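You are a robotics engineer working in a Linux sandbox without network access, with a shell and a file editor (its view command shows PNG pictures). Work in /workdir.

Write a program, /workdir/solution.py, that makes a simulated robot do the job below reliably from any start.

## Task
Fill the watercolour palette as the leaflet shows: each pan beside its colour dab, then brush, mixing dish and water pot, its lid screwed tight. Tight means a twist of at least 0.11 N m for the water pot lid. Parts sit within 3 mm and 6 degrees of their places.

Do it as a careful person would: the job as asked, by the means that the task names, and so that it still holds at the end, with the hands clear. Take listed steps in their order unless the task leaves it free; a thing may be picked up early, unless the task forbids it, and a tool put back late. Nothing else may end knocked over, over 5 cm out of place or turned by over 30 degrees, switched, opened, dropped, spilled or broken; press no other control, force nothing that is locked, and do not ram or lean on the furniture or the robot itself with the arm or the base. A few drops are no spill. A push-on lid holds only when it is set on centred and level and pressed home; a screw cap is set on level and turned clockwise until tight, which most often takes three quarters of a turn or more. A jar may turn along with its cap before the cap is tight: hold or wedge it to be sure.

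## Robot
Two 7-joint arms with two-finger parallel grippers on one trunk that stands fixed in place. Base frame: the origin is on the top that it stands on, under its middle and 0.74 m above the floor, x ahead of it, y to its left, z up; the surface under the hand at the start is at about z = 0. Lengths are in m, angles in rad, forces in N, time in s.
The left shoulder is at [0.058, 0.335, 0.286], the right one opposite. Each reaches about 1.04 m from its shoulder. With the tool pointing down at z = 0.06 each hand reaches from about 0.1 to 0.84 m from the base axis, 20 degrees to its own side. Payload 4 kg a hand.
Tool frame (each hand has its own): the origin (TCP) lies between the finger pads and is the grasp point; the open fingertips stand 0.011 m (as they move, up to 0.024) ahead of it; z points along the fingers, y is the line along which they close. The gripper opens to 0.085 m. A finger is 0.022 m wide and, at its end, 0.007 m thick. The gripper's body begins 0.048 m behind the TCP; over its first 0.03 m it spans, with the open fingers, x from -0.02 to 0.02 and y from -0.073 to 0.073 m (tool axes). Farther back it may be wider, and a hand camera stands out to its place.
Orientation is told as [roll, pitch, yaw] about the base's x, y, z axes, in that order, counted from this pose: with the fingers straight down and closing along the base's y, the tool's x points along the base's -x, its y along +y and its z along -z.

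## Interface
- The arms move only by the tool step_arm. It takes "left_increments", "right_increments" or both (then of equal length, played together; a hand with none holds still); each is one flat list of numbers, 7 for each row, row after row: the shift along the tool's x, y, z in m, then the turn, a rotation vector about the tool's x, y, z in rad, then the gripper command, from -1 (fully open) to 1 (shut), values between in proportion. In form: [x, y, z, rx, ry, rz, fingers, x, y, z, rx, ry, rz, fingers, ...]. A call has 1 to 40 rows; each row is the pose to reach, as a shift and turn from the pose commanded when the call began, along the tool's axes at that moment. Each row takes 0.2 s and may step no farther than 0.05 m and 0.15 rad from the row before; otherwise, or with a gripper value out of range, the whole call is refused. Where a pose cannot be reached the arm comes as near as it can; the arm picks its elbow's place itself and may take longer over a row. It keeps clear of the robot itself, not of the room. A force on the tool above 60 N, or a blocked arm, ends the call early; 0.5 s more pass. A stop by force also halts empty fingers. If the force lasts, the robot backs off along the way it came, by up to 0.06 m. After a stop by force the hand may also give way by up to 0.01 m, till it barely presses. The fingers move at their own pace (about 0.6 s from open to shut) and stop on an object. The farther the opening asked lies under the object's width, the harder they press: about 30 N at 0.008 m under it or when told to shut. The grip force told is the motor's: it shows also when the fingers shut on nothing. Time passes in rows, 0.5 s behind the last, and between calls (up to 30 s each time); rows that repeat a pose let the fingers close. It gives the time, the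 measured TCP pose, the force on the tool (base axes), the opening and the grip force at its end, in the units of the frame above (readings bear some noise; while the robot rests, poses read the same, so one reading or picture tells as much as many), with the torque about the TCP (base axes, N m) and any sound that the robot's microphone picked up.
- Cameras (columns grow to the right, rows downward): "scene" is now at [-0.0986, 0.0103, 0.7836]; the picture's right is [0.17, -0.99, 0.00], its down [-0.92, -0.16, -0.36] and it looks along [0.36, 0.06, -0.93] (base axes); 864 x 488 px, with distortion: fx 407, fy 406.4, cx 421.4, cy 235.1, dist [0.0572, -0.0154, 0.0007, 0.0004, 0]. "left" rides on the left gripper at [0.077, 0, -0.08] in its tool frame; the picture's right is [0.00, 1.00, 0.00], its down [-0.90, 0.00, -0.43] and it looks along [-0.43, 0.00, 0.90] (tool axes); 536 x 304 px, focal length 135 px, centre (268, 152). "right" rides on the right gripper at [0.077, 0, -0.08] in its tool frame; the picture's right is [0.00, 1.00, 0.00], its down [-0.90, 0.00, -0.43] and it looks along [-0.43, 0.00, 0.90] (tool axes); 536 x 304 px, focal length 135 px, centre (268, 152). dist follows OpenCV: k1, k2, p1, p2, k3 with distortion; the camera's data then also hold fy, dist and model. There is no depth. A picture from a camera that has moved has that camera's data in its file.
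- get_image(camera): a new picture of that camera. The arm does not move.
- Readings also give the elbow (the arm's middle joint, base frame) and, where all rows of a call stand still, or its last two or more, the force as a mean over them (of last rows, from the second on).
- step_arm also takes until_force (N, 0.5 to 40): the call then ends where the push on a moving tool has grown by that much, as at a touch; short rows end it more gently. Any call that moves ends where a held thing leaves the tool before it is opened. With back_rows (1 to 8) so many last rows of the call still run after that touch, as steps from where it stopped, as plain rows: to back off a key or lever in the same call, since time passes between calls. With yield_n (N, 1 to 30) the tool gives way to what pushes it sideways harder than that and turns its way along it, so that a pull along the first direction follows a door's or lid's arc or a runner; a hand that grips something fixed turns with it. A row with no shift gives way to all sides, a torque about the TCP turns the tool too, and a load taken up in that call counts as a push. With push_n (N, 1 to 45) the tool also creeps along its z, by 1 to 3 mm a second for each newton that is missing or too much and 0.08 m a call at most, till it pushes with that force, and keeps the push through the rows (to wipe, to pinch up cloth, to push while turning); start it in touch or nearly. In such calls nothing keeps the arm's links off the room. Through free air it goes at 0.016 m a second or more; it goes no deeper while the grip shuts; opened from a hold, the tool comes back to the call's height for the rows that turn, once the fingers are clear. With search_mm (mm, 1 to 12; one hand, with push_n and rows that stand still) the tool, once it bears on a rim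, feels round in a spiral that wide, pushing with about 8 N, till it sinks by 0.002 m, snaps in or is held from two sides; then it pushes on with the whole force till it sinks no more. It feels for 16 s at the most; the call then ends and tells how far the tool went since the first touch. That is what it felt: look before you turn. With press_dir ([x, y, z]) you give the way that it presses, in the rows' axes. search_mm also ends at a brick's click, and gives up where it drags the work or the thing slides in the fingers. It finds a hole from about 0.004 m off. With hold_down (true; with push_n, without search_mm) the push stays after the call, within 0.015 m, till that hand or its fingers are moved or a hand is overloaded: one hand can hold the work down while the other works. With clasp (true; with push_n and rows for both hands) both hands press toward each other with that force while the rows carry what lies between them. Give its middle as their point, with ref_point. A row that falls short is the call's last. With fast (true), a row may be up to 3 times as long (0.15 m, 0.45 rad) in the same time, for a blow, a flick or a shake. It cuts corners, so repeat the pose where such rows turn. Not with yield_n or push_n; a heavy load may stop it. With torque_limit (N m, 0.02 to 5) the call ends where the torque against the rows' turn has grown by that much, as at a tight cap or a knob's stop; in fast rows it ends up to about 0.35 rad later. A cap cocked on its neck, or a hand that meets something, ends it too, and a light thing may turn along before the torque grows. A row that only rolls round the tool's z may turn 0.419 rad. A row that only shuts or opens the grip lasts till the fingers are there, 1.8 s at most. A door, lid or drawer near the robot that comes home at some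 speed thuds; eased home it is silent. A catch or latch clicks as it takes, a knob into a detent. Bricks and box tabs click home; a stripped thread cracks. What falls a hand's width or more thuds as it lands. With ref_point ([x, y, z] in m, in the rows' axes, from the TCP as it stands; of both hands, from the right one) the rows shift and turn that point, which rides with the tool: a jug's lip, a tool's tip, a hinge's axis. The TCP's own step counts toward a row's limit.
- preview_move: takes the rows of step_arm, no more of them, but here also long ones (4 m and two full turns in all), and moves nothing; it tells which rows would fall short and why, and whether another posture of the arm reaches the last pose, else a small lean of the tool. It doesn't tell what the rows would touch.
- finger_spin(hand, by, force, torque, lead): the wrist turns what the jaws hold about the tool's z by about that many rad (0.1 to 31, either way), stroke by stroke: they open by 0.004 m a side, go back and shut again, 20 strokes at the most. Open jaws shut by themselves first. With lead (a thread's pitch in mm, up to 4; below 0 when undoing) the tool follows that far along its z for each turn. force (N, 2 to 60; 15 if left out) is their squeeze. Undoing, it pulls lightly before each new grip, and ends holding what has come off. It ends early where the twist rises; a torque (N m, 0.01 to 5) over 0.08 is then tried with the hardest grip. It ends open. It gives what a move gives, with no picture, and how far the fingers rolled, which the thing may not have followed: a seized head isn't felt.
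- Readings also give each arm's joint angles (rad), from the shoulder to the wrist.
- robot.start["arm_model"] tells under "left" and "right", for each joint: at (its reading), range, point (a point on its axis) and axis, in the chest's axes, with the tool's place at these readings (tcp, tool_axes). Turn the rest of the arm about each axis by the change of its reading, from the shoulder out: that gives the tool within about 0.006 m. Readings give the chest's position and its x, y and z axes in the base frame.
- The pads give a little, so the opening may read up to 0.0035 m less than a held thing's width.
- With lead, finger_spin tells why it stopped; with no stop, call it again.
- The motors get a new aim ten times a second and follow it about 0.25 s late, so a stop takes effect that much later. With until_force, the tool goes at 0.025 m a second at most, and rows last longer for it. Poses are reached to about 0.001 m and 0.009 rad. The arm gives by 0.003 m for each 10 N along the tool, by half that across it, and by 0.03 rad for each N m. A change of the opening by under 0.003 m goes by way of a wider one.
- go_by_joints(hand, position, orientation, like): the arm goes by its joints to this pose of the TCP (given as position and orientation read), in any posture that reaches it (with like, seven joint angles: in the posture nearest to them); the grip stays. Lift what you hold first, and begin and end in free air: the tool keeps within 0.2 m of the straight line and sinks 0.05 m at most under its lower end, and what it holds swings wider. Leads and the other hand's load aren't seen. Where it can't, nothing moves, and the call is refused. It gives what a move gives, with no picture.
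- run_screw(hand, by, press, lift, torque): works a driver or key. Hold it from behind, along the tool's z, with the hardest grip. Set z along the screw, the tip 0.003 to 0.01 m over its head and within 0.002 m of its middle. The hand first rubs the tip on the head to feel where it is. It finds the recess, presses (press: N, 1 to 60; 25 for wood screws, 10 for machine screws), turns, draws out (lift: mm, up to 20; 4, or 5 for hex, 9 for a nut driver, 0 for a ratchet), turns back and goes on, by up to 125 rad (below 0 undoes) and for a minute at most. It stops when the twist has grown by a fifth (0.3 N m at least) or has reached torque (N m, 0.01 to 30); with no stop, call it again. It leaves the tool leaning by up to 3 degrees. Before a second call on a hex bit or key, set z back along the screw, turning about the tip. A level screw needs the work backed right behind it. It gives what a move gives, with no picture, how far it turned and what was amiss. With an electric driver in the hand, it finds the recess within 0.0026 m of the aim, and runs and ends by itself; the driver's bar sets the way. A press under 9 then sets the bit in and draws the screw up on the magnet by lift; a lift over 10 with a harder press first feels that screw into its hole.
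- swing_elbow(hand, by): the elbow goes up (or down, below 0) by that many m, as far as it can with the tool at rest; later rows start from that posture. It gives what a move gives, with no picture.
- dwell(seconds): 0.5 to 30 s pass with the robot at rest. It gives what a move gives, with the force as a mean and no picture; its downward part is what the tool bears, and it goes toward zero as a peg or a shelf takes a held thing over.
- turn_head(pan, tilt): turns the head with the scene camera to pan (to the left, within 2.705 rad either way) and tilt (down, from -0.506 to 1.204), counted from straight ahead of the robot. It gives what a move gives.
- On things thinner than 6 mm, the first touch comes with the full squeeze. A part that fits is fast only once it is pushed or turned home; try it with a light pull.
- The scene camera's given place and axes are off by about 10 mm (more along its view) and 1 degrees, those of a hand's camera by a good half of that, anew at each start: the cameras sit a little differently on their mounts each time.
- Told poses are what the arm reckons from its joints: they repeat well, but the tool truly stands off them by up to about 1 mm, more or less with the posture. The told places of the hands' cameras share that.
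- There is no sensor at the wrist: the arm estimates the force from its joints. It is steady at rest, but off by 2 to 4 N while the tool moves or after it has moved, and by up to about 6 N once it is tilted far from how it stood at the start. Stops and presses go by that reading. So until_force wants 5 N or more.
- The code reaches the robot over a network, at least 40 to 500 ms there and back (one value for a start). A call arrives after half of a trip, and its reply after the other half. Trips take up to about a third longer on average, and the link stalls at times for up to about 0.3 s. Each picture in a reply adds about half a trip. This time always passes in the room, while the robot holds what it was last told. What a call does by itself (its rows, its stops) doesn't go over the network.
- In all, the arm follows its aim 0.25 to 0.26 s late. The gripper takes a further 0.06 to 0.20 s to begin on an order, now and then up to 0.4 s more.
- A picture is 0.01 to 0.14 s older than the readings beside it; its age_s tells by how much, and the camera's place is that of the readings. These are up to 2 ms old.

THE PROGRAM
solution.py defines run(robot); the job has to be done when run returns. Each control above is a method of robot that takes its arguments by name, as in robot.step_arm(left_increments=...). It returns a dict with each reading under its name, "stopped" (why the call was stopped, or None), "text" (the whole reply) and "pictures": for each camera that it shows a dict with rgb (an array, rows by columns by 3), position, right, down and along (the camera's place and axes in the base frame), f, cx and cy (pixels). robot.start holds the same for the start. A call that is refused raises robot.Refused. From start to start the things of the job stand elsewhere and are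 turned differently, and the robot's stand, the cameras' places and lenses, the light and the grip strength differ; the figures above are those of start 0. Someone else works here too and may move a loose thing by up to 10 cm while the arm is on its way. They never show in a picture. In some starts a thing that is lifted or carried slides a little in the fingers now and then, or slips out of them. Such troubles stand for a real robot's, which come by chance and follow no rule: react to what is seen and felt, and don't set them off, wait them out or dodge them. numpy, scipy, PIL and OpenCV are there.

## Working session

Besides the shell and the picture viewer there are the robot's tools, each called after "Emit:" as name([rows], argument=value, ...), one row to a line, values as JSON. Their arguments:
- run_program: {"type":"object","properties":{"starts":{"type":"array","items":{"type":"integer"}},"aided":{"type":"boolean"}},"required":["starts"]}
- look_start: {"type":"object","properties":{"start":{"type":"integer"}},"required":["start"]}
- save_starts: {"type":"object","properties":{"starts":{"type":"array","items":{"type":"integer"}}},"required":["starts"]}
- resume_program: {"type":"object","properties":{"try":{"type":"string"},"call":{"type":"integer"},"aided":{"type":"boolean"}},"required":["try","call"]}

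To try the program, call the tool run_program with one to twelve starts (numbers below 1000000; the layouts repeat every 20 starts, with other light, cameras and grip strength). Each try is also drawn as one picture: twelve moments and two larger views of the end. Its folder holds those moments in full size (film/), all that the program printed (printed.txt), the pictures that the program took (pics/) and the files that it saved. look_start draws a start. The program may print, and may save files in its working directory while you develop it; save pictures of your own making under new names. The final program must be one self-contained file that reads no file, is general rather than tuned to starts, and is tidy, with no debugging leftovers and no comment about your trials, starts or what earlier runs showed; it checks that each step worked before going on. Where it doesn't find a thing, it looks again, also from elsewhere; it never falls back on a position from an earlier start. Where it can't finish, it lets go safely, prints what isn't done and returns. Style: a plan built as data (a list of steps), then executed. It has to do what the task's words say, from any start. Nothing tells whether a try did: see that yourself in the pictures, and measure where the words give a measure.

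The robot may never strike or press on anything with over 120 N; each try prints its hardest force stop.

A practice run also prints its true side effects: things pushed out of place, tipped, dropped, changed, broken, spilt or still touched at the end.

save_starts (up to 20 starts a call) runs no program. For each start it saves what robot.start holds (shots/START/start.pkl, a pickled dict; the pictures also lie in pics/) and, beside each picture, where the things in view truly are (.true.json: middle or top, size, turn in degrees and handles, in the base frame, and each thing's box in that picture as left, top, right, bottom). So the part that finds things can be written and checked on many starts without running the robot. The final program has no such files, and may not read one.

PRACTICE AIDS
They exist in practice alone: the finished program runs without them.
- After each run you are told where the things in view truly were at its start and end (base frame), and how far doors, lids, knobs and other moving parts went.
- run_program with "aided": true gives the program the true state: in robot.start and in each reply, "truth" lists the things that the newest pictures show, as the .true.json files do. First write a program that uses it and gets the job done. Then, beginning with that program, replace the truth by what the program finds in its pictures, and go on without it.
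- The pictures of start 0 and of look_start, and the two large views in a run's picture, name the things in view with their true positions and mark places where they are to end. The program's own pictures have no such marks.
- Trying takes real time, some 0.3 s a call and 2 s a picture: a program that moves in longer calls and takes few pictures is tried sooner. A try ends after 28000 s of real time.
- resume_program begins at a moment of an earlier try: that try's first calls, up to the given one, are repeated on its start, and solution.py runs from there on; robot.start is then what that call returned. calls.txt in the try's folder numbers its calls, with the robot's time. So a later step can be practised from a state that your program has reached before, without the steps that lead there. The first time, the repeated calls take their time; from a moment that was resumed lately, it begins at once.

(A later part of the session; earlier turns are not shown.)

View /workdir/pics/a.png

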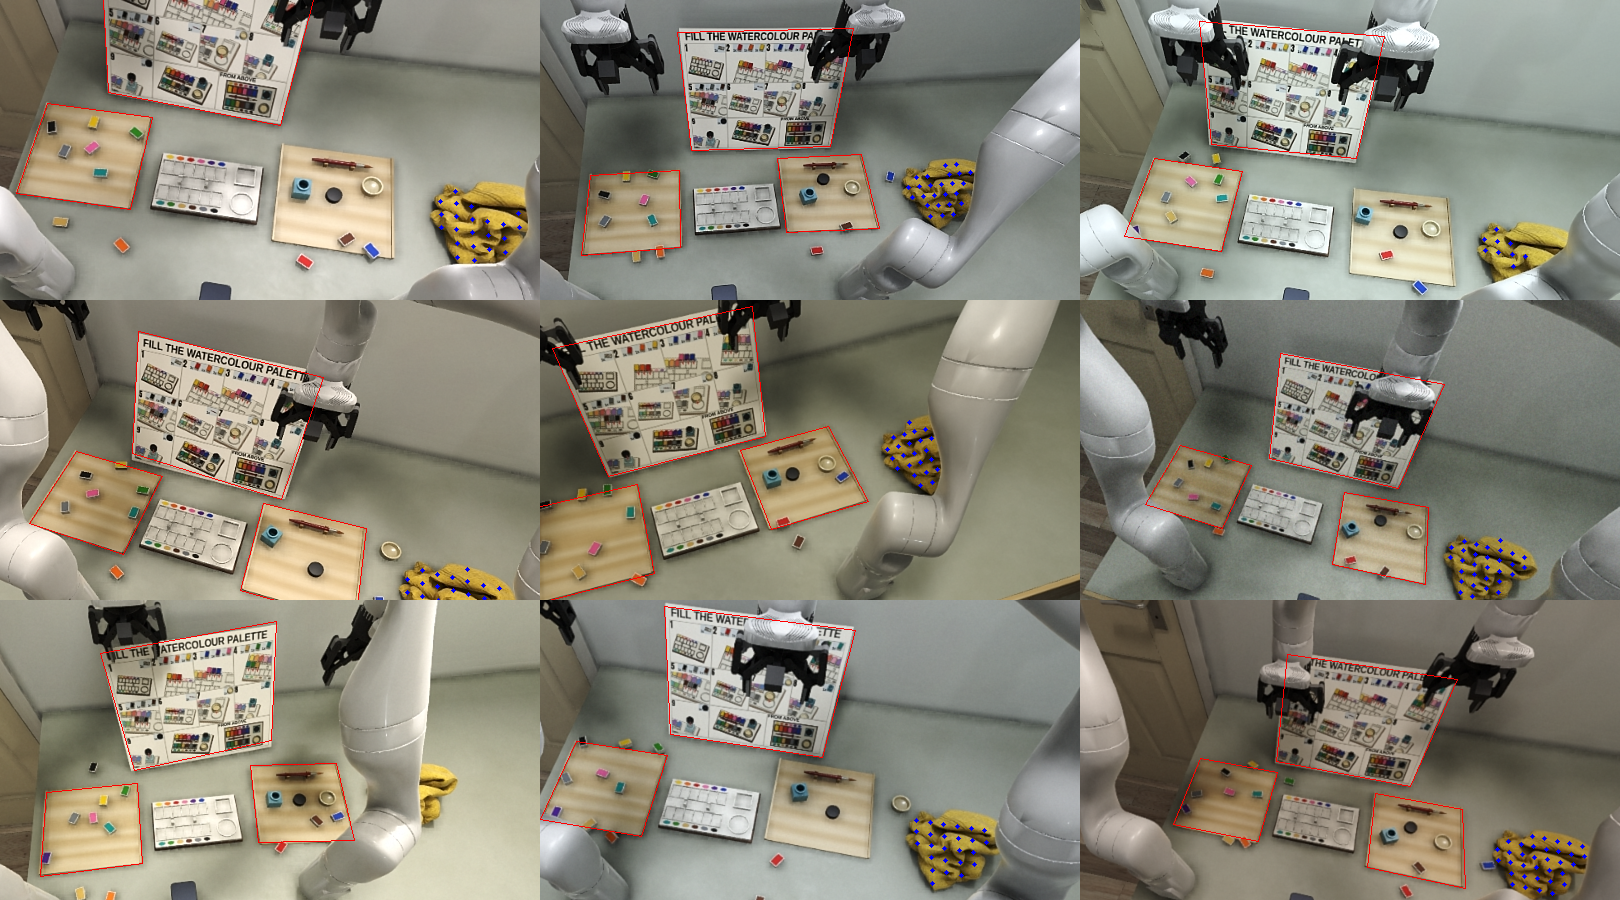

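```bash
cd /workdir && ls dev runs && cat dev/p1_geometry.py dev/p2_things.py dev/p3_vision.py
```

```text
dev:
ba.pkl
ba0.py
ba1.py
ba2.py
base.py
build.sh
geo.py
geo2.py
mont.py
p1_geometry.py
p2_things.py
p3_vision.py
p4_parts.py
p5_room.py
p6_arm.py
scenes.pkl
sol.py
t_col.py
t_det.py
t_fit.py
t_pal.py
t_room.py
t_v.py
viz.py

runs:
002_start1
003_start0
004_start0
005_start0
006_start0
"""Fill the watercolour palette: twelve pans, brush, mixing dish, water pot and its lid.

The colour dabs on the palette calibrate the cameras and give the reference colours.
Every part is measured from close by, gripped, measured again in the fingers, set down
by touch and checked in its place.  Poses are 4 x 4 matrices in the base frame.
"""
import functools
import itertools
from dataclasses import dataclass, field

import cv2
import numpy as np
from scipy.optimize import least_squares
from scipy.spatial.transform import Rotation


# ---------------------------------------------------------------- geometry

UP = np.array([0.0, 0.0, 1.0])


def frame(position=(0, 0, 0), turn=(0, 0, 0)):
    """Pose from a position and a rotation vector or matrix."""
    pose = np.eye(4)
    turn = np.asarray(turn, float)
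    pose[:3, :3] = turn if turn.ndim == 2 else cv2.Rodrigues(turn)[0]
    pose[:3, 3] = position
    return pose


def flat(x, y, z, yaw=0.0):
    return frame((x, y, z), (0, 0, yaw))


def inverse(pose):
    return frame(-pose[:3, :3].T @ pose[:3, 3], pose[:3, :3].T)


def apply(pose, points):
    return np.asarray(points, float) @ pose[:3, :3].T + pose[:3, 3]


def raised(pose, by):
    return frame(UP * by) @ pose


def turn_of(pose):
    return Rotation.from_matrix(pose[:3, :3]).as_rotvec()


def yaw_of(pose):
    return np.arctan2(pose[1, 0] - pose[0, 1], pose[0, 0] + pose[1, 1])


def tilt_of(pose):
    return np.arccos(np.clip(pose[2, 2], -1, 1))


def apart(a, b):
    """Level distance between two poses."""
    return np.linalg.norm(a[:2, 3] - b[:2, 3])


def blend(a, b, share):
    step = inverse(a) @ b
    return a @ frame(step[:3, 3] * share, turn_of(step) * share)


def wrap(angle):
    return (angle + np.pi) % (2 * np.pi) - np.pi


def unit(vectors):
    return vectors / np.maximum(np.linalg.norm(vectors, axis=-1, keepdims=True), 1e-12)


def lattice(xs, ys, zs):
    return np.stack(np.meshgrid(xs, ys, zs, indexing="ij"), -1).reshape(-1, 3).astype(float)


def oblong(half_x, half_y, z):
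    return np.array([(half_x, half_y, z), (-half_x, half_y, z),
                     (-half_x, -half_y, z), (half_x, -half_y, z)])


def ring(radius, z, count=24):
    angles = np.arange(count) * 2 * np.pi / count
    return np.c_[radius * np.cos(angles), radius * np.sin(angles), np.full(count, z)]


# ---------------------------------------------------------------- the things

# Rough colours, as shares of the palette's white, in the order of the dabs.
PAINTS = {
    "yellow": (0.95, 0.78, 0.12), "orange": (0.92, 0.40, 0.11), "red": (0.76, 0.14, 0.13),
    "pink": (0.93, 0.40, 0.66), "purple": (0.32, 0.17, 0.58), "blue": (0.16, 0.26, 0.72),
    "teal": (0.11, 0.58, 0.59), "green": (0.20, 0.53, 0.15), "ochre": (0.88, 0.73, 0.38),
    "brown": (0.38, 0.20, 0.15), "grey": (0.48, 0.51, 0.56), "black": (0.11, 0.11, 0.12),
}
COLOURS = {**PAINTS, "brush": (0.36, 0.10, 0.11), "dish": (0.88, 0.81, 0.63),
           "pot": (0.22, 0.42, 0.52), "lid": (0.15, 0.15, 0.17), "white": (0.85, 0.85, 0.85)}

# The palette's frame lies on the table under the middle of the dabs.
FLOOR = 0.018
DABS = lattice([0.0573, -0.0573], 0.058 - 0.0232 * np.arange(6), [FLOOR + 0.0006])
ROW = 0.0313
SEATS_Y = -0.114

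QUARTER = np.pi / 2
UPRIGHT, ON_SIDE, ON_END, OVER = (0, 0, 0), (QUARTER, 0, 0), (0, QUARTER, 0), (np.pi, 0, 0)
LEANING = ((0.35, 0, 0), (0, 0.35, 0))


@dataclass(eq=False)
class Face:
    """How a part shows: convex outlines of one colour, and the ways it may lie."""
    outlines: list
    rests: tuple
    tolerance: float
    colour: str = None
    one_sided: bool = False

    def __post_init__(self):
        self.turns = np.array([(flat(0, 0, 0, yaw) @ frame(turn=rest))[:3, :3]
                               for rest in self.rests for yaw in np.radians(np.arange(0, 360, 6))])


@dataclass(eq=False)
class Kind:
    """A kind of part, in its own frame, which has the palette's axes once it is in place."""
    half: np.ndarray
    symmetry: int
    faces: list
    grip_at: tuple = (0, 0, 0)

    def __post_init__(self):
        self.half = np.array(self.half)
        x, y, z = self.half
        self.round = self.symmetry > 4
        self.corners = np.concatenate([ring(x, h) if self.round else oblong(x, y, h) for h in (-z, z)])

    def bottom(self, pose):
        return apply(pose, self.corners)[:, 2].min()

    def equals(self, pose):
        """The poses that look the same as this one."""
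        return [pose @ flat(0, 0, 0, 2 * np.pi * k / self.symmetry) for k in range(self.symmetry)]


def handle_ring(radius, y):
    return ring(radius, y, 12)[:, [0, 2, 1]]


PAN = Kind((0.015, 0.0095, 0.006), 2, [
    Face([np.r_[oblong(0.014, 0.0085, 0.0059), oblong(0.014, 0.0085, 0.0064)]],
         (UPRIGHT, *LEANING, ON_SIDE, ON_END), tolerance=0.12, one_sided=True),
    Face([np.r_[oblong(0.015, 0.0095, -0.006), oblong(0.015, 0.0095, 0.006)]],
         (ON_SIDE, ON_END, OVER), tolerance=0.25, colour="white")])
BRUSH = Kind((0.0045, 0.067, 0.0045), 1, [
    Face([np.r_[handle_ring(0.0023, 0.067), handle_ring(0.0041, 0.035), handle_ring(0.0044, -0.0293)]],
         (UPRIGHT,), tolerance=0.18)], grip_at=(0, 0.007, 0))
DISH = Kind((0.022, 0.022, 0.0075), 24, [
    Face([ring(0.022, 0.0068), ring(0.019, 0.0068)], (UPRIGHT, LEANING[0]), tolerance=0.25, one_sided=True)])
POT = Kind((0.018, 0.018, 0.018), 4, [
    Face([np.r_[oblong(0.018, 0.018, -0.018), oblong(0.018, 0.018, 0.010), ring(0.014, 0.018)]],
         (UPRIGHT, ON_SIDE, OVER), tolerance=0.22)], grip_at=(0, 0, -0.004))
LID = Kind((0.017, 0.017, 0.0062), 24, [
    Face([np.r_[ring(0.017, -0.0062), ring(0.017, 0.0062)]], (UPRIGHT, LEANING[0], ON_SIDE), tolerance=0.15)])
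KINDS = {**dict.fromkeys(PAINTS, PAN), "brush": BRUSH, "dish": DISH, "pot": POT, "lid": LID}

PLACES = {
    **{name: flat(np.sign(dab[0]) * ROW, dab[1], FLOOR + 0.006) for name, dab in zip(PAINTS, DABS)},
    "brush": flat(0, -0.009, FLOOR + 0.0115),
    "dish": flat(-ROW, SEATS_Y, FLOOR + 0.0075),
    "pot": flat(ROW, SEATS_Y, FLOOR + 0.018),
    "lid": flat(ROW, SEATS_Y, FLOOR + 0.035),
}

# The leaflet's frame lies at the middle of its foot, with z up along its leaning face.
LEAFLET_LEAN = frame(turn=(0, 0.47, 0))
LEAFLET = np.array([(0, -0.21, 0.297), (0, -0.21, 0.002), (0, 0.21, 0.002), (0, 0.21, 0.297)])
BOARD_TOP = 0.006
BOARD = oblong(0.12, 0.125, BOARD_TOP)


# ---------------------------------------------------------------- pictures

CAMERA_IN_TOOL = frame((0.077, 0, -0.0803), (0, -0.4451, 0)) @ flat(0, 0, 0, np.pi / 2)


def fingertip(gap):
    """How far the fingertips stand ahead of the TCP at this opening."""
    return np.sqrt(0.057 ** 2 - (gap / 2 - 0.0055) ** 2) - 0.0326


@dataclass
class Camera:
    """What has been learnt about a camera: its mounting error and its colours."""
    mount: np.ndarray = field(default_factory=frame)
    white: np.ndarray = field(default_factory=lambda: np.full(3, 210.0))
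    colours: dict = field(default_factory=lambda: {k: np.array(c) for k, c in COLOURS.items()})


class View:
    """One picture with the geometry of the camera that took it."""

    def __init__(self, picture, camera, tool=None, gap=None):
        self.camera, self.rgb = camera, np.asarray(picture["rgb"], np.float32)
        axes = np.array([picture[k] for k in ("right", "down", "along")]).T
        self.told = frame(picture["position"], Rotation.from_matrix(axes).as_matrix())
        self.focal = np.array([picture["f"], picture.get("fy", picture["f"])])
        self.centre = np.array([picture["cx"], picture["cy"]]) - 0.5
        self.dist = np.asarray(picture.get("dist", np.zeros(5)), float)
        self.clear = np.ones(self.rgb.shape[:2], np.uint8)
        self.blobs = None
        if tool is not None:
            self.told = blend(self.told, tool @ CAMERA_IN_TOOL, 0.5)
            self.tool = self.told @ inverse(CAMERA_IN_TOOL)
            self.mask_fingers(gap)

    @property
    def pose(self):
        return self.told @ self.camera.mount

    def mask_fingers(self, gap):
        tip = fingertip(gap)
        for side in (-1, 1):
            pad = lattice([-0.012, 0.012], side * (gap / 2 + np.array([0, 0.009])), [tip + 0.001, -0.02])
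            link = np.r_[lattice([-0.016, 0.016], side * (gap / 2 + np.array([0.004, 0.018])), [tip - 0.018]),
                         lattice([-0.021, 0.021], [side * 0.01, side * 0.08], [-0.048])]
            for piece in (pad, link):
                hull = cv2.convexHull(np.round(self.project(apply(self.tool, piece))).astype(np.int32))
                cv2.fillConvexPoly(self.clear, hull, 0)

    def project(self, points, pose=None):
        seen = apply(inverse(self.pose if pose is None else pose), points)
        xy = np.clip(seen[..., :2] / np.maximum(seen[..., 2:], 1e-3), -50, 50)
        if self.dist.any():
            k1, k2, p1, p2, k3 = self.dist
            r2 = np.minimum((xy ** 2).sum(-1, keepdims=True), 2.0)
            skew = np.array([p2, p1])
            xy = xy * (1 + r2 * (k1 + r2 * (k2 + r2 * k3)) + 2 * (xy @ skew)[..., None]) + r2 * skew
        return xy * self.focal + self.centre

    def on_level(self, pixels, z):
        """Where the rays through these pixels meet the level z."""
        xy = (np.asarray(pixels, float).reshape(-1, 2) - self.centre) / self.focal
        if self.dist.any():
            xy = cv2.undistortPoints(xy[:, None], np.eye(3), self.dist)[:, 0]
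        pose = self.pose
        rays = np.c_[xy, np.ones(len(xy))] @ pose[:3, :3].T
        return pose[:3, 3] + rays * (z - pose[2, 3]) / np.minimum(rays[:, 2:], -1e-3)

    def shows(self, pixels):
        return pick(self.clear, pixels, cv2.INTER_NEAREST) > 0

    def colour_at(self, pixels):
        return pick(self.rgb, pixels) / self.camera.white


def pick(image, pixels, method=cv2.INTER_LINEAR):
    """The image's values at a list or a grid of pixels."""
    grid = np.asarray(pixels, np.float32)
    values = cv2.remap(image, grid.reshape(-1, grid.shape[-2], 2), None, method)
    return values.reshape(grid.shape[:-1] + image.shape[2:])


def tone(colour):
    """Colour as hue and saturation, with a lesser weight on the brightness."""
    total = np.sum(colour, -1, keepdims=True) + 0.15
    return np.concatenate([(np.asarray(colour) + 0.05) / total, 0.13 * np.log(total)], -1)


def tone_gap(a, b):
    return np.linalg.norm(tone(a) - tone(b), axis=-1)


# ---------------------------------------------------------------- the palette

def spot_palette(view, near=(0.35, 0.0), reach=0.45):
    """Rough pose of the palette: where the pattern of dabs fits best."""
    step = 0.002
    span = np.arange(-reach - 0.09, reach + 0.09, step)
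    grid = lattice(near[0] + span, near[1] + span, DABS[:1, 2]).reshape(len(span), len(span), 3)
    pixels = view.project(grid)
    top = view.colour_at(pixels).astype(np.float32)
    white = cv2.blur(cv2.dilate(top, np.ones((9, 9))), (5, 5))
    tones, shown = tone(top / np.maximum(white, 0.2)), view.shows(pixels)
    likeness = [shown * np.exp(-((tones - tone(c)) ** 2).sum(-1) / (0.6 * tone_gap(c, np.ones(3))) ** 2)
                for c in PAINTS.values()]
    rim = 43
    size = len(span) - 2 * rim
    best, pose = 3.0, None
    for yaw in np.radians(np.arange(-180, 180, 2)):
        offsets = np.round(apply(flat(0, 0, 0, yaw), DABS)[:, :2] / step).astype(int) + rim
        score = sum(image[i:i + size, j:j + size] for image, (i, j) in zip(likeness, offsets))
        _, peak, _, (j, i) = cv2.minMaxLoc(cv2.blur(score, (3, 3)))
        if peak > best:
            best, pose = peak, flat(*grid[i + rim, j + rim, :2], 0, yaw)
    return pose


def trace_dab(view, palette, middle):
    """Pixel of the middle, colour and surrounding white of the dab near this point, or None."""
    spokes = ring(1, 0, 40) * (0.005, 0.0085, 0)
    radii = np.linspace(0, 1.7, 52)
    each = np.arange(len(spokes))
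    for _ in range(4):
        pixels = view.project(apply(palette, middle + spokes[:, None] * radii[:, None]))
        if not view.shows(pixels[:, :42]).all():
            return None
        colours = view.colour_at(pixels)
        colour = np.median(colours[:, :14], (0, 1))
        change = np.linalg.norm(colours - colour, axis=-1)
        level = max(0.5 * np.median(change[:, 38:45]), 0.04)
        edge = np.argmax(change > level, 1)
        inner, outer = change[each, edge - 1], change[each, edge]
        radius = radii[edge - 1] + radii[1] * np.clip((level - inner) / (outer - inner + 1e-9), 0, 1)
        moments = cv2.moments((spokes[:, :2] * radius[:, None] * 1000).astype(np.float32))
        if moments["m00"] < 20:
            return None
        middle = middle + np.array([moments["m10"], moments["m01"], 0]) / moments["m00"] / 1000
    if (edge > 0).all() and 100 < moments["m00"] < 175:
        return view.project(apply(palette, middle)), colour, np.median(colours[:, 40:46], (0, 1))
    return None


def trace_dabs(view, palette):
    """The dabs that show whole and in their own colours: {index: (pixel, colour, white)}."""
    found = {}
    for index, name in enumerate(PAINTS):
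        dab = trace_dab(view, palette, DABS[index])
        if dab and tone_gap(dab[1] / dab[2], view.camera.colours[name]) < 0.16:
            found[index] = dab
    return found


def dab_errors(view, dabs, palette, camera_pose=None):
    pixels = np.array([dab[0] for dab in dabs.values()])
    return (view.project(apply(palette, DABS[list(dabs)]), camera_pose) - pixels).ravel()


def fit_palette(view, palette):
    """The palette's pose, refined on the dabs in one view; None if they are not there."""
    dabs = trace_dabs(view, palette)
    if len(dabs) < 3:
        return None

    def errors(x):
        return np.r_[dab_errors(view, dabs, palette @ flat(x[0], x[1], 0, x[2])), 10 * x[2]]

    fit = least_squares(errors, np.zeros(3), loss="soft_l1", f_scale=0.2, x_scale=(1, 1, 10))
    return palette @ flat(fit.x[0], fit.x[1], 0, fit.x[2]) if np.median(abs(fit.fun)) < 0.6 else None


def fit_camera(camera, sightings, palette, palette_known=False):
    """Learn a camera's mount and colours from (view, dabs) pairs; gives palette pose and misfit."""
    slack = 1e-5 if palette_known else 1.0
    spread = np.array([0.008] * 3 + [0.015] * 3 + [slack] * 3)

    def poses(x):
        x = x * spread
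        return frame(x[:3], x[3:6]), palette @ flat(x[6], x[7], 0, x[8])

    def errors(x):
        mount, pose = poses(x)
        return np.concatenate([dab_errors(v, dabs, pose, v.told @ mount) for v, dabs in sightings] + [0.3 * x])

    fit = least_squares(errors, least_squares(errors, np.zeros(9), x_scale="jac").x,
                        loss="soft_l1", f_scale=0.4, x_scale="jac")
    camera.mount, pose = poses(fit.x)
    for index, name in enumerate(PAINTS):
        seen = [dabs[index][1] / dabs[index][2] for _, dabs in sightings if index in dabs]
        if seen:
            camera.colours[name] = np.median(seen, 0)
    camera.white = camera.white * np.median([dab[2] for _, dabs in sightings for dab in dabs.values()], 0)
    return pose, max(np.median(abs(dab_errors(v, dabs, pose))) for v, dabs in sightings)
```

```bash
cd /workdir && cat dev/p4_parts.py dev/p5_room.py
```

```text
# ---------------------------------------------------------------- finding parts

COMPASS = ring(1, 0, 24)[:, :2]
WORKSPACE = np.array([(-0.12, -0.75), (0.75, 0.75)])


@dataclass(eq=False)
class Blob:
    middle: np.ndarray
    extent: np.ndarray
    colour: np.ndarray
    flaw: float


@dataclass(eq=False)
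class Guess:
    """A possible pose of a part; the lower the cost, the likelier it is."""
    name: str
    face: Face
    pose: np.ndarray
    cost: float


def centred(extent):
    """Middle of a convex shape, from its extents along COMPASS, and the extents about that middle."""
    middle = extent @ COMPASS * 2 / len(COMPASS)
    return middle, extent - middle @ COMPASS.T


def find_blobs(view):
    """Compact patches in the workspace that stand out in brightness or in hue."""
    if view.blobs is not None:
        return view.blobs
    colour = (view.rgb / view.camera.white).astype(np.float32)
    soft = cv2.GaussianBlur(colour, (0, 0), 0.5)
    red, green, blue = np.moveaxis(soft / (soft.sum(-1, keepdims=True) + 0.25), -1, 0)
    slope = np.sqrt(sum((cv2.Sobel(colour, cv2.CV_32F, *way) ** 2).sum(-1) for way in ((1, 0), (0, 1)))) / 8
    finder = cv2.MSER_create(delta=3, min_area=18, max_area=7000, max_variation=0.7, min_diversity=0.15)
    blobs = {}
    for channel in (210 * np.sqrt(soft.mean(-1)), 100 + 290 * (red - blue),
                    110 + 300 * (red - green), 100 + 360 * (green - blue)):
        for region, box in zip(*finder.detectRegions(np.clip(channel, 0, 255).astype(np.uint8))):
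            hull = cv2.convexHull(region)[:, 0]
            filled = len(region) / (cv2.contourArea(hull) + cv2.arcLength(hull, True) / 2 + 1)
            key = (*(box // 2), round(filled * 6))
            if key in blobs or view.clear[region[:, 1], region[:, 0]].mean() < 0.85:
                continue
            middle, extent = centred((hull @ COMPASS.T).max(0) + 0.4)
            place = view.on_level(middle, 0.015)[0, :2]
            if filled > 0.35 and (place > WORKSPACE[0]).all() and (place < WORKSPACE[1]).all():
                crisp = np.median(slope[hull[:, 1], hull[:, 0]])
                depth = (extent - (region - middle) @ COMPASS.T).min(1)
                core = region[depth >= min(2.0, np.median(depth))]
                blobs[key] = Blob(middle, extent, np.median(colour[core[:, 1], core[:, 0]], 0),
                                  2.5 * max(0, 0.92 - filled) + 0.04 / (crisp + 0.005))
    view.blobs = list(blobs.values()) + find_rims(view)
    return view.blobs


def find_rims(view):
    """Bright rings of the size of the dish's rim, as blobs."""
    step, margin, height = 0.001, 26, 0.019
    xs, ys = (np.arange(low, high, step) for low, high in WORKSPACE.T)
    grid = lattice(xs, ys, [height]).reshape(len(xs), len(ys), 3)
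    top = pick(view.rgb.mean(-1), view.project(grid)) / np.float32(view.camera.white.mean())

    def shifted(offset):
        i, j = np.round(offset / step).astype(int) + margin
        return top[i:i + len(xs) - 2 * margin, j:j + len(ys) - 2 * margin]

    score = sum(np.clip(shifted(0.0205 * way) - np.maximum(shifted(0.0175 * way) - 0.02, shifted(0.0238 * way)),
                        -0.02, 0.07) for way in COMPASS) / (0.07 * len(COMPASS))
    rims = []
    for _ in range(3):
        _, peak, _, (j, i) = cv2.minMaxLoc(score)
        cv2.circle(score, (j, i), 15, 0, -1)
        centre = grid[i + margin, j + margin]
        if peak > 0.35:
            extent = (view.project(centre + ring(0.022, 0)) @ COMPASS.T).max(0)
            colour = np.median(view.colour_at(view.project(centre + ring(0.0205, 0))), 0)
            rims.append(Blob(*centred(extent), colour, 5 * max(0, 0.8 - peak)))
    return rims


def guess_poses(view, name, near=None, within=0.05):
    """Poses of a part that would explain some blob, the likeliest first."""
    kind, guesses = KINDS[name], []
    blobs = find_blobs(view)
    if near is not None and blobs:
        places = view.on_level([blob.middle for blob in blobs], near[2])
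        blobs = [b for b, place in zip(blobs, places) if np.linalg.norm(place - near) < within]
    for face in kind.faces if blobs else []:
        gaps = tone_gap(np.array([blob.colour for blob in blobs]), view.camera.colours[face.colour or name])
        shapes = face.outlines[0] @ face.turns.transpose(0, 2, 1)
        heights = -(kind.corners @ face.turns[:, 2].T).min(0)
        ground = 0.003 if near is None else max(near[2] - kind.half[2], 0.003)
        for blob, gap in zip(blobs, gaps):
            if gap > 0.17:
                continue
            point = view.on_level(blob.middle, ground + heights[0] + shapes[0, :, 2].mean())[0]
            scale = (view.project(point + np.eye(3) * 0.001) - view.project(point)) / 0.001
            offsets, extents = centred((shapes @ (scale @ COMPASS.T)).max(1))
            misfit = np.sqrt(((extents - blob.extent) ** 2).mean(1)) / (0.35 + 0.05 * blob.extent.mean())
            for rest, some in zip(face.rests, np.split(np.arange(len(misfit)), len(face.rests))):
                k = some[misfit[some].argmin()]
                if misfit[k] < 3.5:
                    place = view.on_level(blob.middle - offsets[k], ground + heights[k])[0]
                    cost = gap / 0.045 + misfit[k] + blob.flaw + min(1.8, 1.5 * np.linalg.norm(rest))
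                    guesses.append(Guess(name, face, frame(place, face.turns[k]), cost))
    kept = []
    for guess in sorted(guesses, key=lambda g: g.cost):
        if not any(apart(guess.pose, k.pose) < 0.008 and k.face is guess.face
                   and np.allclose(guess.pose[2, :3], k.pose[2, :3]) for k in kept):
            kept.append(guess)
            if len(kept) == 30:
                break
    return kept


def outline_points(view, shape, pose):
    """Points (in the part's frame) along a shape's outline in a view, and their outward normals."""
    pixels = view.project(apply(pose, shape))
    order = cv2.convexHull(pixels.astype(np.float32), returnPoints=False)[:, 0]
    onward = np.roll(order, -1)
    sides = pixels[onward] - pixels[order]
    ends = np.r_[0, np.cumsum(np.linalg.norm(sides, axis=1) + 1e-6)]
    count = int(np.clip(ends[-1] / 1.6, 24, 200))
    along = np.interp((np.arange(count) + 0.5) * ends[-1] / count, ends, np.arange(len(ends)))
    side, share = along.astype(int), (along % 1)[:, None]
    return shape[order[side]] * (1 - share) + shape[onward[side]] * share, unit(sides[side, ::-1] * (1, -1))


def find_edges(view, name, face, pose, search):
    """Match a part's outline to the edges in a view: points, normals, edge pixels and weights."""
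    points, normals = map(np.concatenate, zip(*(outline_points(view, s, pose) for s in face.outlines)))
    pixels = view.project(apply(pose, points))
    step = 0.25
    across = np.arange(-search - 4, search + 4.01, step)
    rays = pixels[:, None] + normals[:, None] * across[:, None]
    colours = view.colour_at(rays)
    slope = np.linalg.norm(np.roll(colours, -2, 1) - np.roll(colours, 2, 1), axis=-1)
    slope[:, :5] = slope[:, -5:] = 0
    unlike = (tone(colours) - tone(view.camera.colours[face.colour or name])) * (1, 1, 1, 0.7)
    own = 1 / (1 + (unlike ** 2).sum(-1) / face.tolerance ** 2)
    inside, outside = np.roll(own, 5, 1), np.roll(own, -4, 1)
    strength = np.sqrt(slope) * inside ** 2 * np.clip(1 + inside - outside, 0.3, 2)
    each = np.arange(len(points))
    shifts = lattice(*[np.arange(-search, search + 0.01, 0.5)] * 2, [0])[:, :2]
    shifts = shifts[np.linalg.norm(shifts, axis=1) <= search]
    columns = np.round((shifts @ normals.T - across[0]) / step).astype(int)
    expected = across[columns[strength[each, columns].sum(1).argmax()]]
    peaks = (slope >= np.roll(slope, 1, 1)) & (slope > np.roll(slope, -1, 1))
    score = strength * peaks * np.exp(-((across - expected[:, None]) / 1.8) ** 2)
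    best = np.clip(score.argmax(1), 5, len(across) - 6)
    window = best[:, None] + np.arange(-3, 4)
    crest = np.maximum(slope[each[:, None], window] - 0.5 * slope[each, best, None], 1e-9)
    found = pixels + normals * ((crest * across[window]).sum(1) / crest.sum(1))[:, None]
    weights = np.clip(slope[each, best] / 0.04 - 0.5, 0, 1) * np.clip(inside[each, best] * 4 - 0.6, 0, 1)
    return points, normals, found, weights


def fit_part(views, name, face, pose, spread, search=3, axes=None, masked=True):
    """Fit a part's pose to its outline in the views; gives it and the least share that matched.

    spread: how far the pose may be off, as three shifts and three turns in the given axes.
    """
    anchor = frame(pose[:3, 3], np.eye(3) if axes is None else axes)
    local = inverse(anchor) @ pose
    x = np.zeros(7)

    def posed(x):
        return anchor @ frame(x[:3] * spread[:3], x[3:6] * spread[3:]) @ local

    def misses(x):
        now = posed(x)
        return [((view.project(apply(now, points)) - found) * normals).sum(1) + 0.1 * x[6]
                for view, (points, normals, found, _) in zip(views, edges)]

    def errors(x):
        return np.concatenate([m * e[3] * s for m, e, s in zip(misses(x), edges, shown)])

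    for reach, scale in ((search, 1.0), (1, 0.6), (0, 0.4), (0, 0.3), (0, 0.3)):
        edges = [find_edges(view, name, face, posed(x), reach) for view in views]
        shown = [view.shows(e[2]) | (not masked) for view, e in zip(views, edges)]
        for _ in range(3):
            error = errors(x)
            slopes = np.array([(errors(x + d) - error) / 0.01 for d in np.eye(7) * 0.01])
            weighted = slopes / (1 + (error / max(scale, 1.5 * np.median(abs(error)))) ** 2) * 2
            x = x - np.linalg.solve(weighted @ slopes.T + np.eye(7), weighted @ error + x)
    matched = [((abs(m) < 0.7) * e[3] * s).sum() / max(s.sum(), 0.7 * len(s))
               for m, e, s in zip(misses(x), edges, shown)]
    return posed(x), min(matched) - 0.5 * max(0, abs(0.1 * x[6]) - 0.5)


# ---------------------------------------------------------------- the surroundings

def best_flat_pose(score, low, high, steps):
    """The (x, y, yaw) between two bounds that scores best, searched from coarse to fine."""
    low, high, steps = map(np.array, (low, high, steps))
    for _ in range(3):
        xs, ys, yaws = (np.arange(a, b + 1e-9, step) for a, b, step in zip(low, high, steps))
        shifts = lattice(xs, ys, [0])
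        scores = np.array([score(lambda points: apply(flat(0, 0, 0, yaw), points) + shifts[:, None])
                           for yaw in yaws])
        k, i = np.unravel_index(scores.argmax(), scores.shape)
        best = np.r_[shifts[i, :2], yaws[k]]
        low, high, steps = best - 1.5 * steps, best + 1.5 * steps, steps / 3
    return flat(best[0], best[1], 0, best[2]), scores.max()


def along_sides(corners, count):
    shares = (np.arange(count)[:, None, None] + 0.5) / count
    return (corners * (1 - shares) + np.roll(corners, -1, 0) * shares).reshape(-1, 3)


def find_leaflet(view, palette):
    """The leaflet: a leaning sheet with a bright margin round a lot of print."""
    light = np.log(view.rgb.min(-1) + 10)
    print_ = cv2.blur(np.minimum(abs(cv2.Laplacian(cv2.blur(light, (2, 2)), cv2.CV_32F)), 0.3), (7, 7))
    middle = LEAFLET.mean(0)
    margin, beyond = (apply(LEAFLET_LEAN, along_sides(LEAFLET + np.sign(LEAFLET - middle) * d, 10))
                      for d in (-0.005, 0.007))
    sheet = apply(LEAFLET_LEAN, lattice([0], np.linspace(-0.18, 0.18, 7), np.linspace(0.03, 0.27, 5)))

    def score(placed):
        step = pick(light, view.project(placed(margin))) - pick(light, view.project(placed(beyond)))
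        return np.clip(step, -0.2, 0.3).mean(1) + pick(print_, view.project(placed(sheet))).mean(1)

    x, y = palette[:2, 3]
    pose, quality = best_flat_pose(score, (x + 0.07, y - 0.35, -0.4), (x + 0.36, y + 0.35, 0.4), (0.007, 0.01, 0.04))
    return pose if quality > 0.17 else None


def find_boards(view):
    """The poses of the wooden boards."""
    colour = cv2.GaussianBlur(view.rgb, (0, 0), 0.6) / view.camera.white.astype(np.float32)
    warmth = (colour[..., 0] - colour[..., 2]) / (colour[..., 0] + 0.05)
    wood = np.clip((warmth - 0.08) / 0.2, 0, 1) * (warmth < 0.62) * view.clear
    wood = (wood - 0.4 * view.clear).astype(np.float32)
    inner, outer = (np.concatenate([along_sides(BOARD + np.sign(BOARD) * (d, d, 0) * way, 9) for d in (0.003, 0.012)])
                    for way in (-1, 1))
    inner = np.r_[inner, lattice(*[np.linspace(-0.08, 0.08, 5)] * 2, [BOARD_TOP])]
    boards = []

    def score(placed):
        return pick(wood, view.project(placed(inner))).mean(1) - 0.7 * pick(wood, view.project(placed(outer))).mean(1)

    for _ in range(2):
        pose, quality = best_flat_pose(score, (0.15, -0.6, -0.5), (0.55, 0.6, 0.5), (0.015, 0.015, 0.1))
        if quality > 0.4:
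            boards.append(pose)
            cv2.fillConvexPoly(wood, view.project(apply(pose, BOARD)).astype(np.int32), -0.4)
    return boards


def find_clutter(view):
    """Places covered by large, strongly coloured things such as cloths."""
    colour = cv2.blur(view.rgb, (3, 3)) / view.camera.white
    vivid = (colour.min(-1) < 0.42 * colour.max(-1)).astype(np.uint8) * view.clear
    vivid = cv2.morphologyEx(cv2.morphologyEx(vivid, cv2.MORPH_CLOSE, np.ones((3, 3))),
                             cv2.MORPH_OPEN, cv2.getStructuringElement(cv2.MORPH_ELLIPSE, (23, 23)))
    grid = lattice(*(np.arange(low, high, 0.03) for low, high in WORKSPACE.T), [0.03])
    return grid[pick(vivid, view.project(grid), cv2.INTER_NEAREST) > 0]


@dataclass
class Solid:
    """A box or an upright cylinder; berth is the room that one would like to leave round it."""
    pose: np.ndarray
    half: tuple
    round: bool = False
    berth: float = 0.0


class Room:
    """A set of solids to keep clear of."""

    def __init__(self, solids):
        self.into = np.array([inverse(s.pose) for s in solids])
        self.half = np.array([s.half for s in solids])
        self.round = np.array([s.round for s in solids])
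        self.berth = np.array([s.berth for s in solids])

    def distances(self, points, which=slice(None)):
        """Distance from each solid to each point, below zero inside."""
        into, half, round_ = self.into[which], self.half[which], self.round[which]
        local = abs(points @ into[:, :3, :3].transpose(0, 2, 1) + into[:, None, :3, 3])
        local[round_, :, 0] = np.hypot(local[round_, :, 0], local[round_, :, 1])
        local[round_, :, 1] = 0
        beyond = local - half[:, None]
        return np.linalg.norm(np.maximum(beyond, 0), axis=-1) + np.minimum(beyond.max(-1), 0)

    def gaps(self, points):
        """Least distance from each solid to a cluster of points; exact where it is small."""
        middle = points.mean(0, keepdims=True)
        gaps = self.distances(middle)[:, 0] - np.linalg.norm(points - middle, axis=1).max()
        close = gaps < 0.03
        gaps[close] = self.distances(points, close).min(1)
        return gaps

    def hand_gaps(self, tool, opening, closing_to=None):
        """Least distance from each solid to a hand, with an allowance for all but its fingertips."""
        tips, *rest = hand_points(round(opening, 4), round(closing_to or opening, 4))
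        return np.min([self.gaps(apply(tool, tips))] + [self.gaps(apply(tool, p)) - 0.004 for p in rest], 0)

    def crowding(self, gaps):
        return np.maximum(1 - gaps / (self.berth + 1e-6), 0).max()

    def hides(self, eye, point, ahead=0.02):
        line = np.linspace(point + unit(eye - point) * ahead, eye + unit(point - eye) * 0.03, 60)
        return self.distances(line).min() < 0


@functools.lru_cache(None)
def hand_points(opening, closing_to):
    """Points on a hand's surface in the tool's frame: fingertips, linkage, camera and wrist."""
    tip, half = fingertip(opening), opening / 2

    def paired(xs, ys, zs):
        return lattice(xs, np.r_[ys, np.negative(ys)], zs)

    across = np.linspace(-0.011, 0.011, 5)
    tips = np.r_[paired(across, [half, half + 0.007], tip - np.array([0, 0.005, 0.011, 0.018])),
                 paired(across, [closing_to / 2 + 0.001, closing_to / 2 + 0.005], [fingertip(closing_to)])]
    links = np.r_[paired([-0.011, 0, 0.011], [half + 0.004, half + 0.012], [tip - 0.026, tip - 0.036]),
                  paired([-0.018, 0, 0.018], [half + 0.01, half + 0.026], [tip - 0.048]),
                  paired([-0.02, 0.02], [0.01, 0.035, min(half + 0.05, 0.073)], [-0.048, -0.063, -0.078])]
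    camera = np.r_[lattice([0.055, 0.075, 0.095], [-0.022, 0, 0.022], [-0.073, -0.11]),
                   lattice([0.085], [-0.05, 0, 0.05], [-0.15, -0.19])]
    wrist = np.concatenate([ring(0.045, z, 10) for z in np.arange(-0.085, -0.36, -0.035)])
    return tips, links, camera, wrist


def rod(start, end, radius):
    axis = unit(end - start)
    side = unit(np.cross(axis, (0.8, 0.6, 0.01)))
    pose = frame((start + end) / 2, np.c_[side, np.cross(axis, side), axis])
    return Solid(pose, (radius, radius, np.linalg.norm(end - start) / 2 + radius / 2), True, 0.02)


def palette_solids(palette):
    def block(x, y, half_x, half_y, top, **more):
        return Solid(palette @ flat(x, y, 0), (half_x, half_y, top), **more)

    return [block(0, -0.037, 0.069, 0.114, FLOOR + 0.001),
            *(block(x, 0, 0.018, 0.071, FLOOR + 0.0043) for x in (-ROW, ROW)),
            *(block(0, y, 0.007, 0.004, FLOOR + 0.0145, berth=0.004) for y in (0.026, -0.0325)),
            block(ROW, SEATS_Y, 0.0225, 0.0225, FLOOR + 0.011),
            block(-ROW, SEATS_Y, 0.0265, 0.0265, FLOOR + 0.0058, round=True)]


def board_solids(board):
    return [Solid(board, (0.122, 0.127, BOARD_TOP + 0.001)),
            *(Solid(board @ flat(0, y, 0), (0.122, 0.0045, 0.0104)) for y in (-0.123, 0.123))]


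def leaflet_solids(leaflet):
    """The sheet, and the stand and wall behind it."""
    return [Solid(leaflet @ LEAFLET_LEAN @ frame((0.02, 0, 0.15)), (0.025, 0.216, 0.155), berth=0.02),
            Solid(leaflet @ frame((0.16, 0, 0)), (0.04, 0.21, 0.2), berth=0.02),
            Solid(leaflet @ frame((0.36, 0, 0)), (0.1, 1.0, 1.0), berth=0.03)]


def part_solids(name, pose):
    if name == "pot":
        return [Solid(pose @ frame((0, 0, -0.003)), (0.018, 0.018, 0.015), berth=0.006),
                Solid(pose, (0.014, 0.014, 0.018), True)]
    return [Solid(pose, KINDS[name].half, KINDS[name].round, 0.006)]
```

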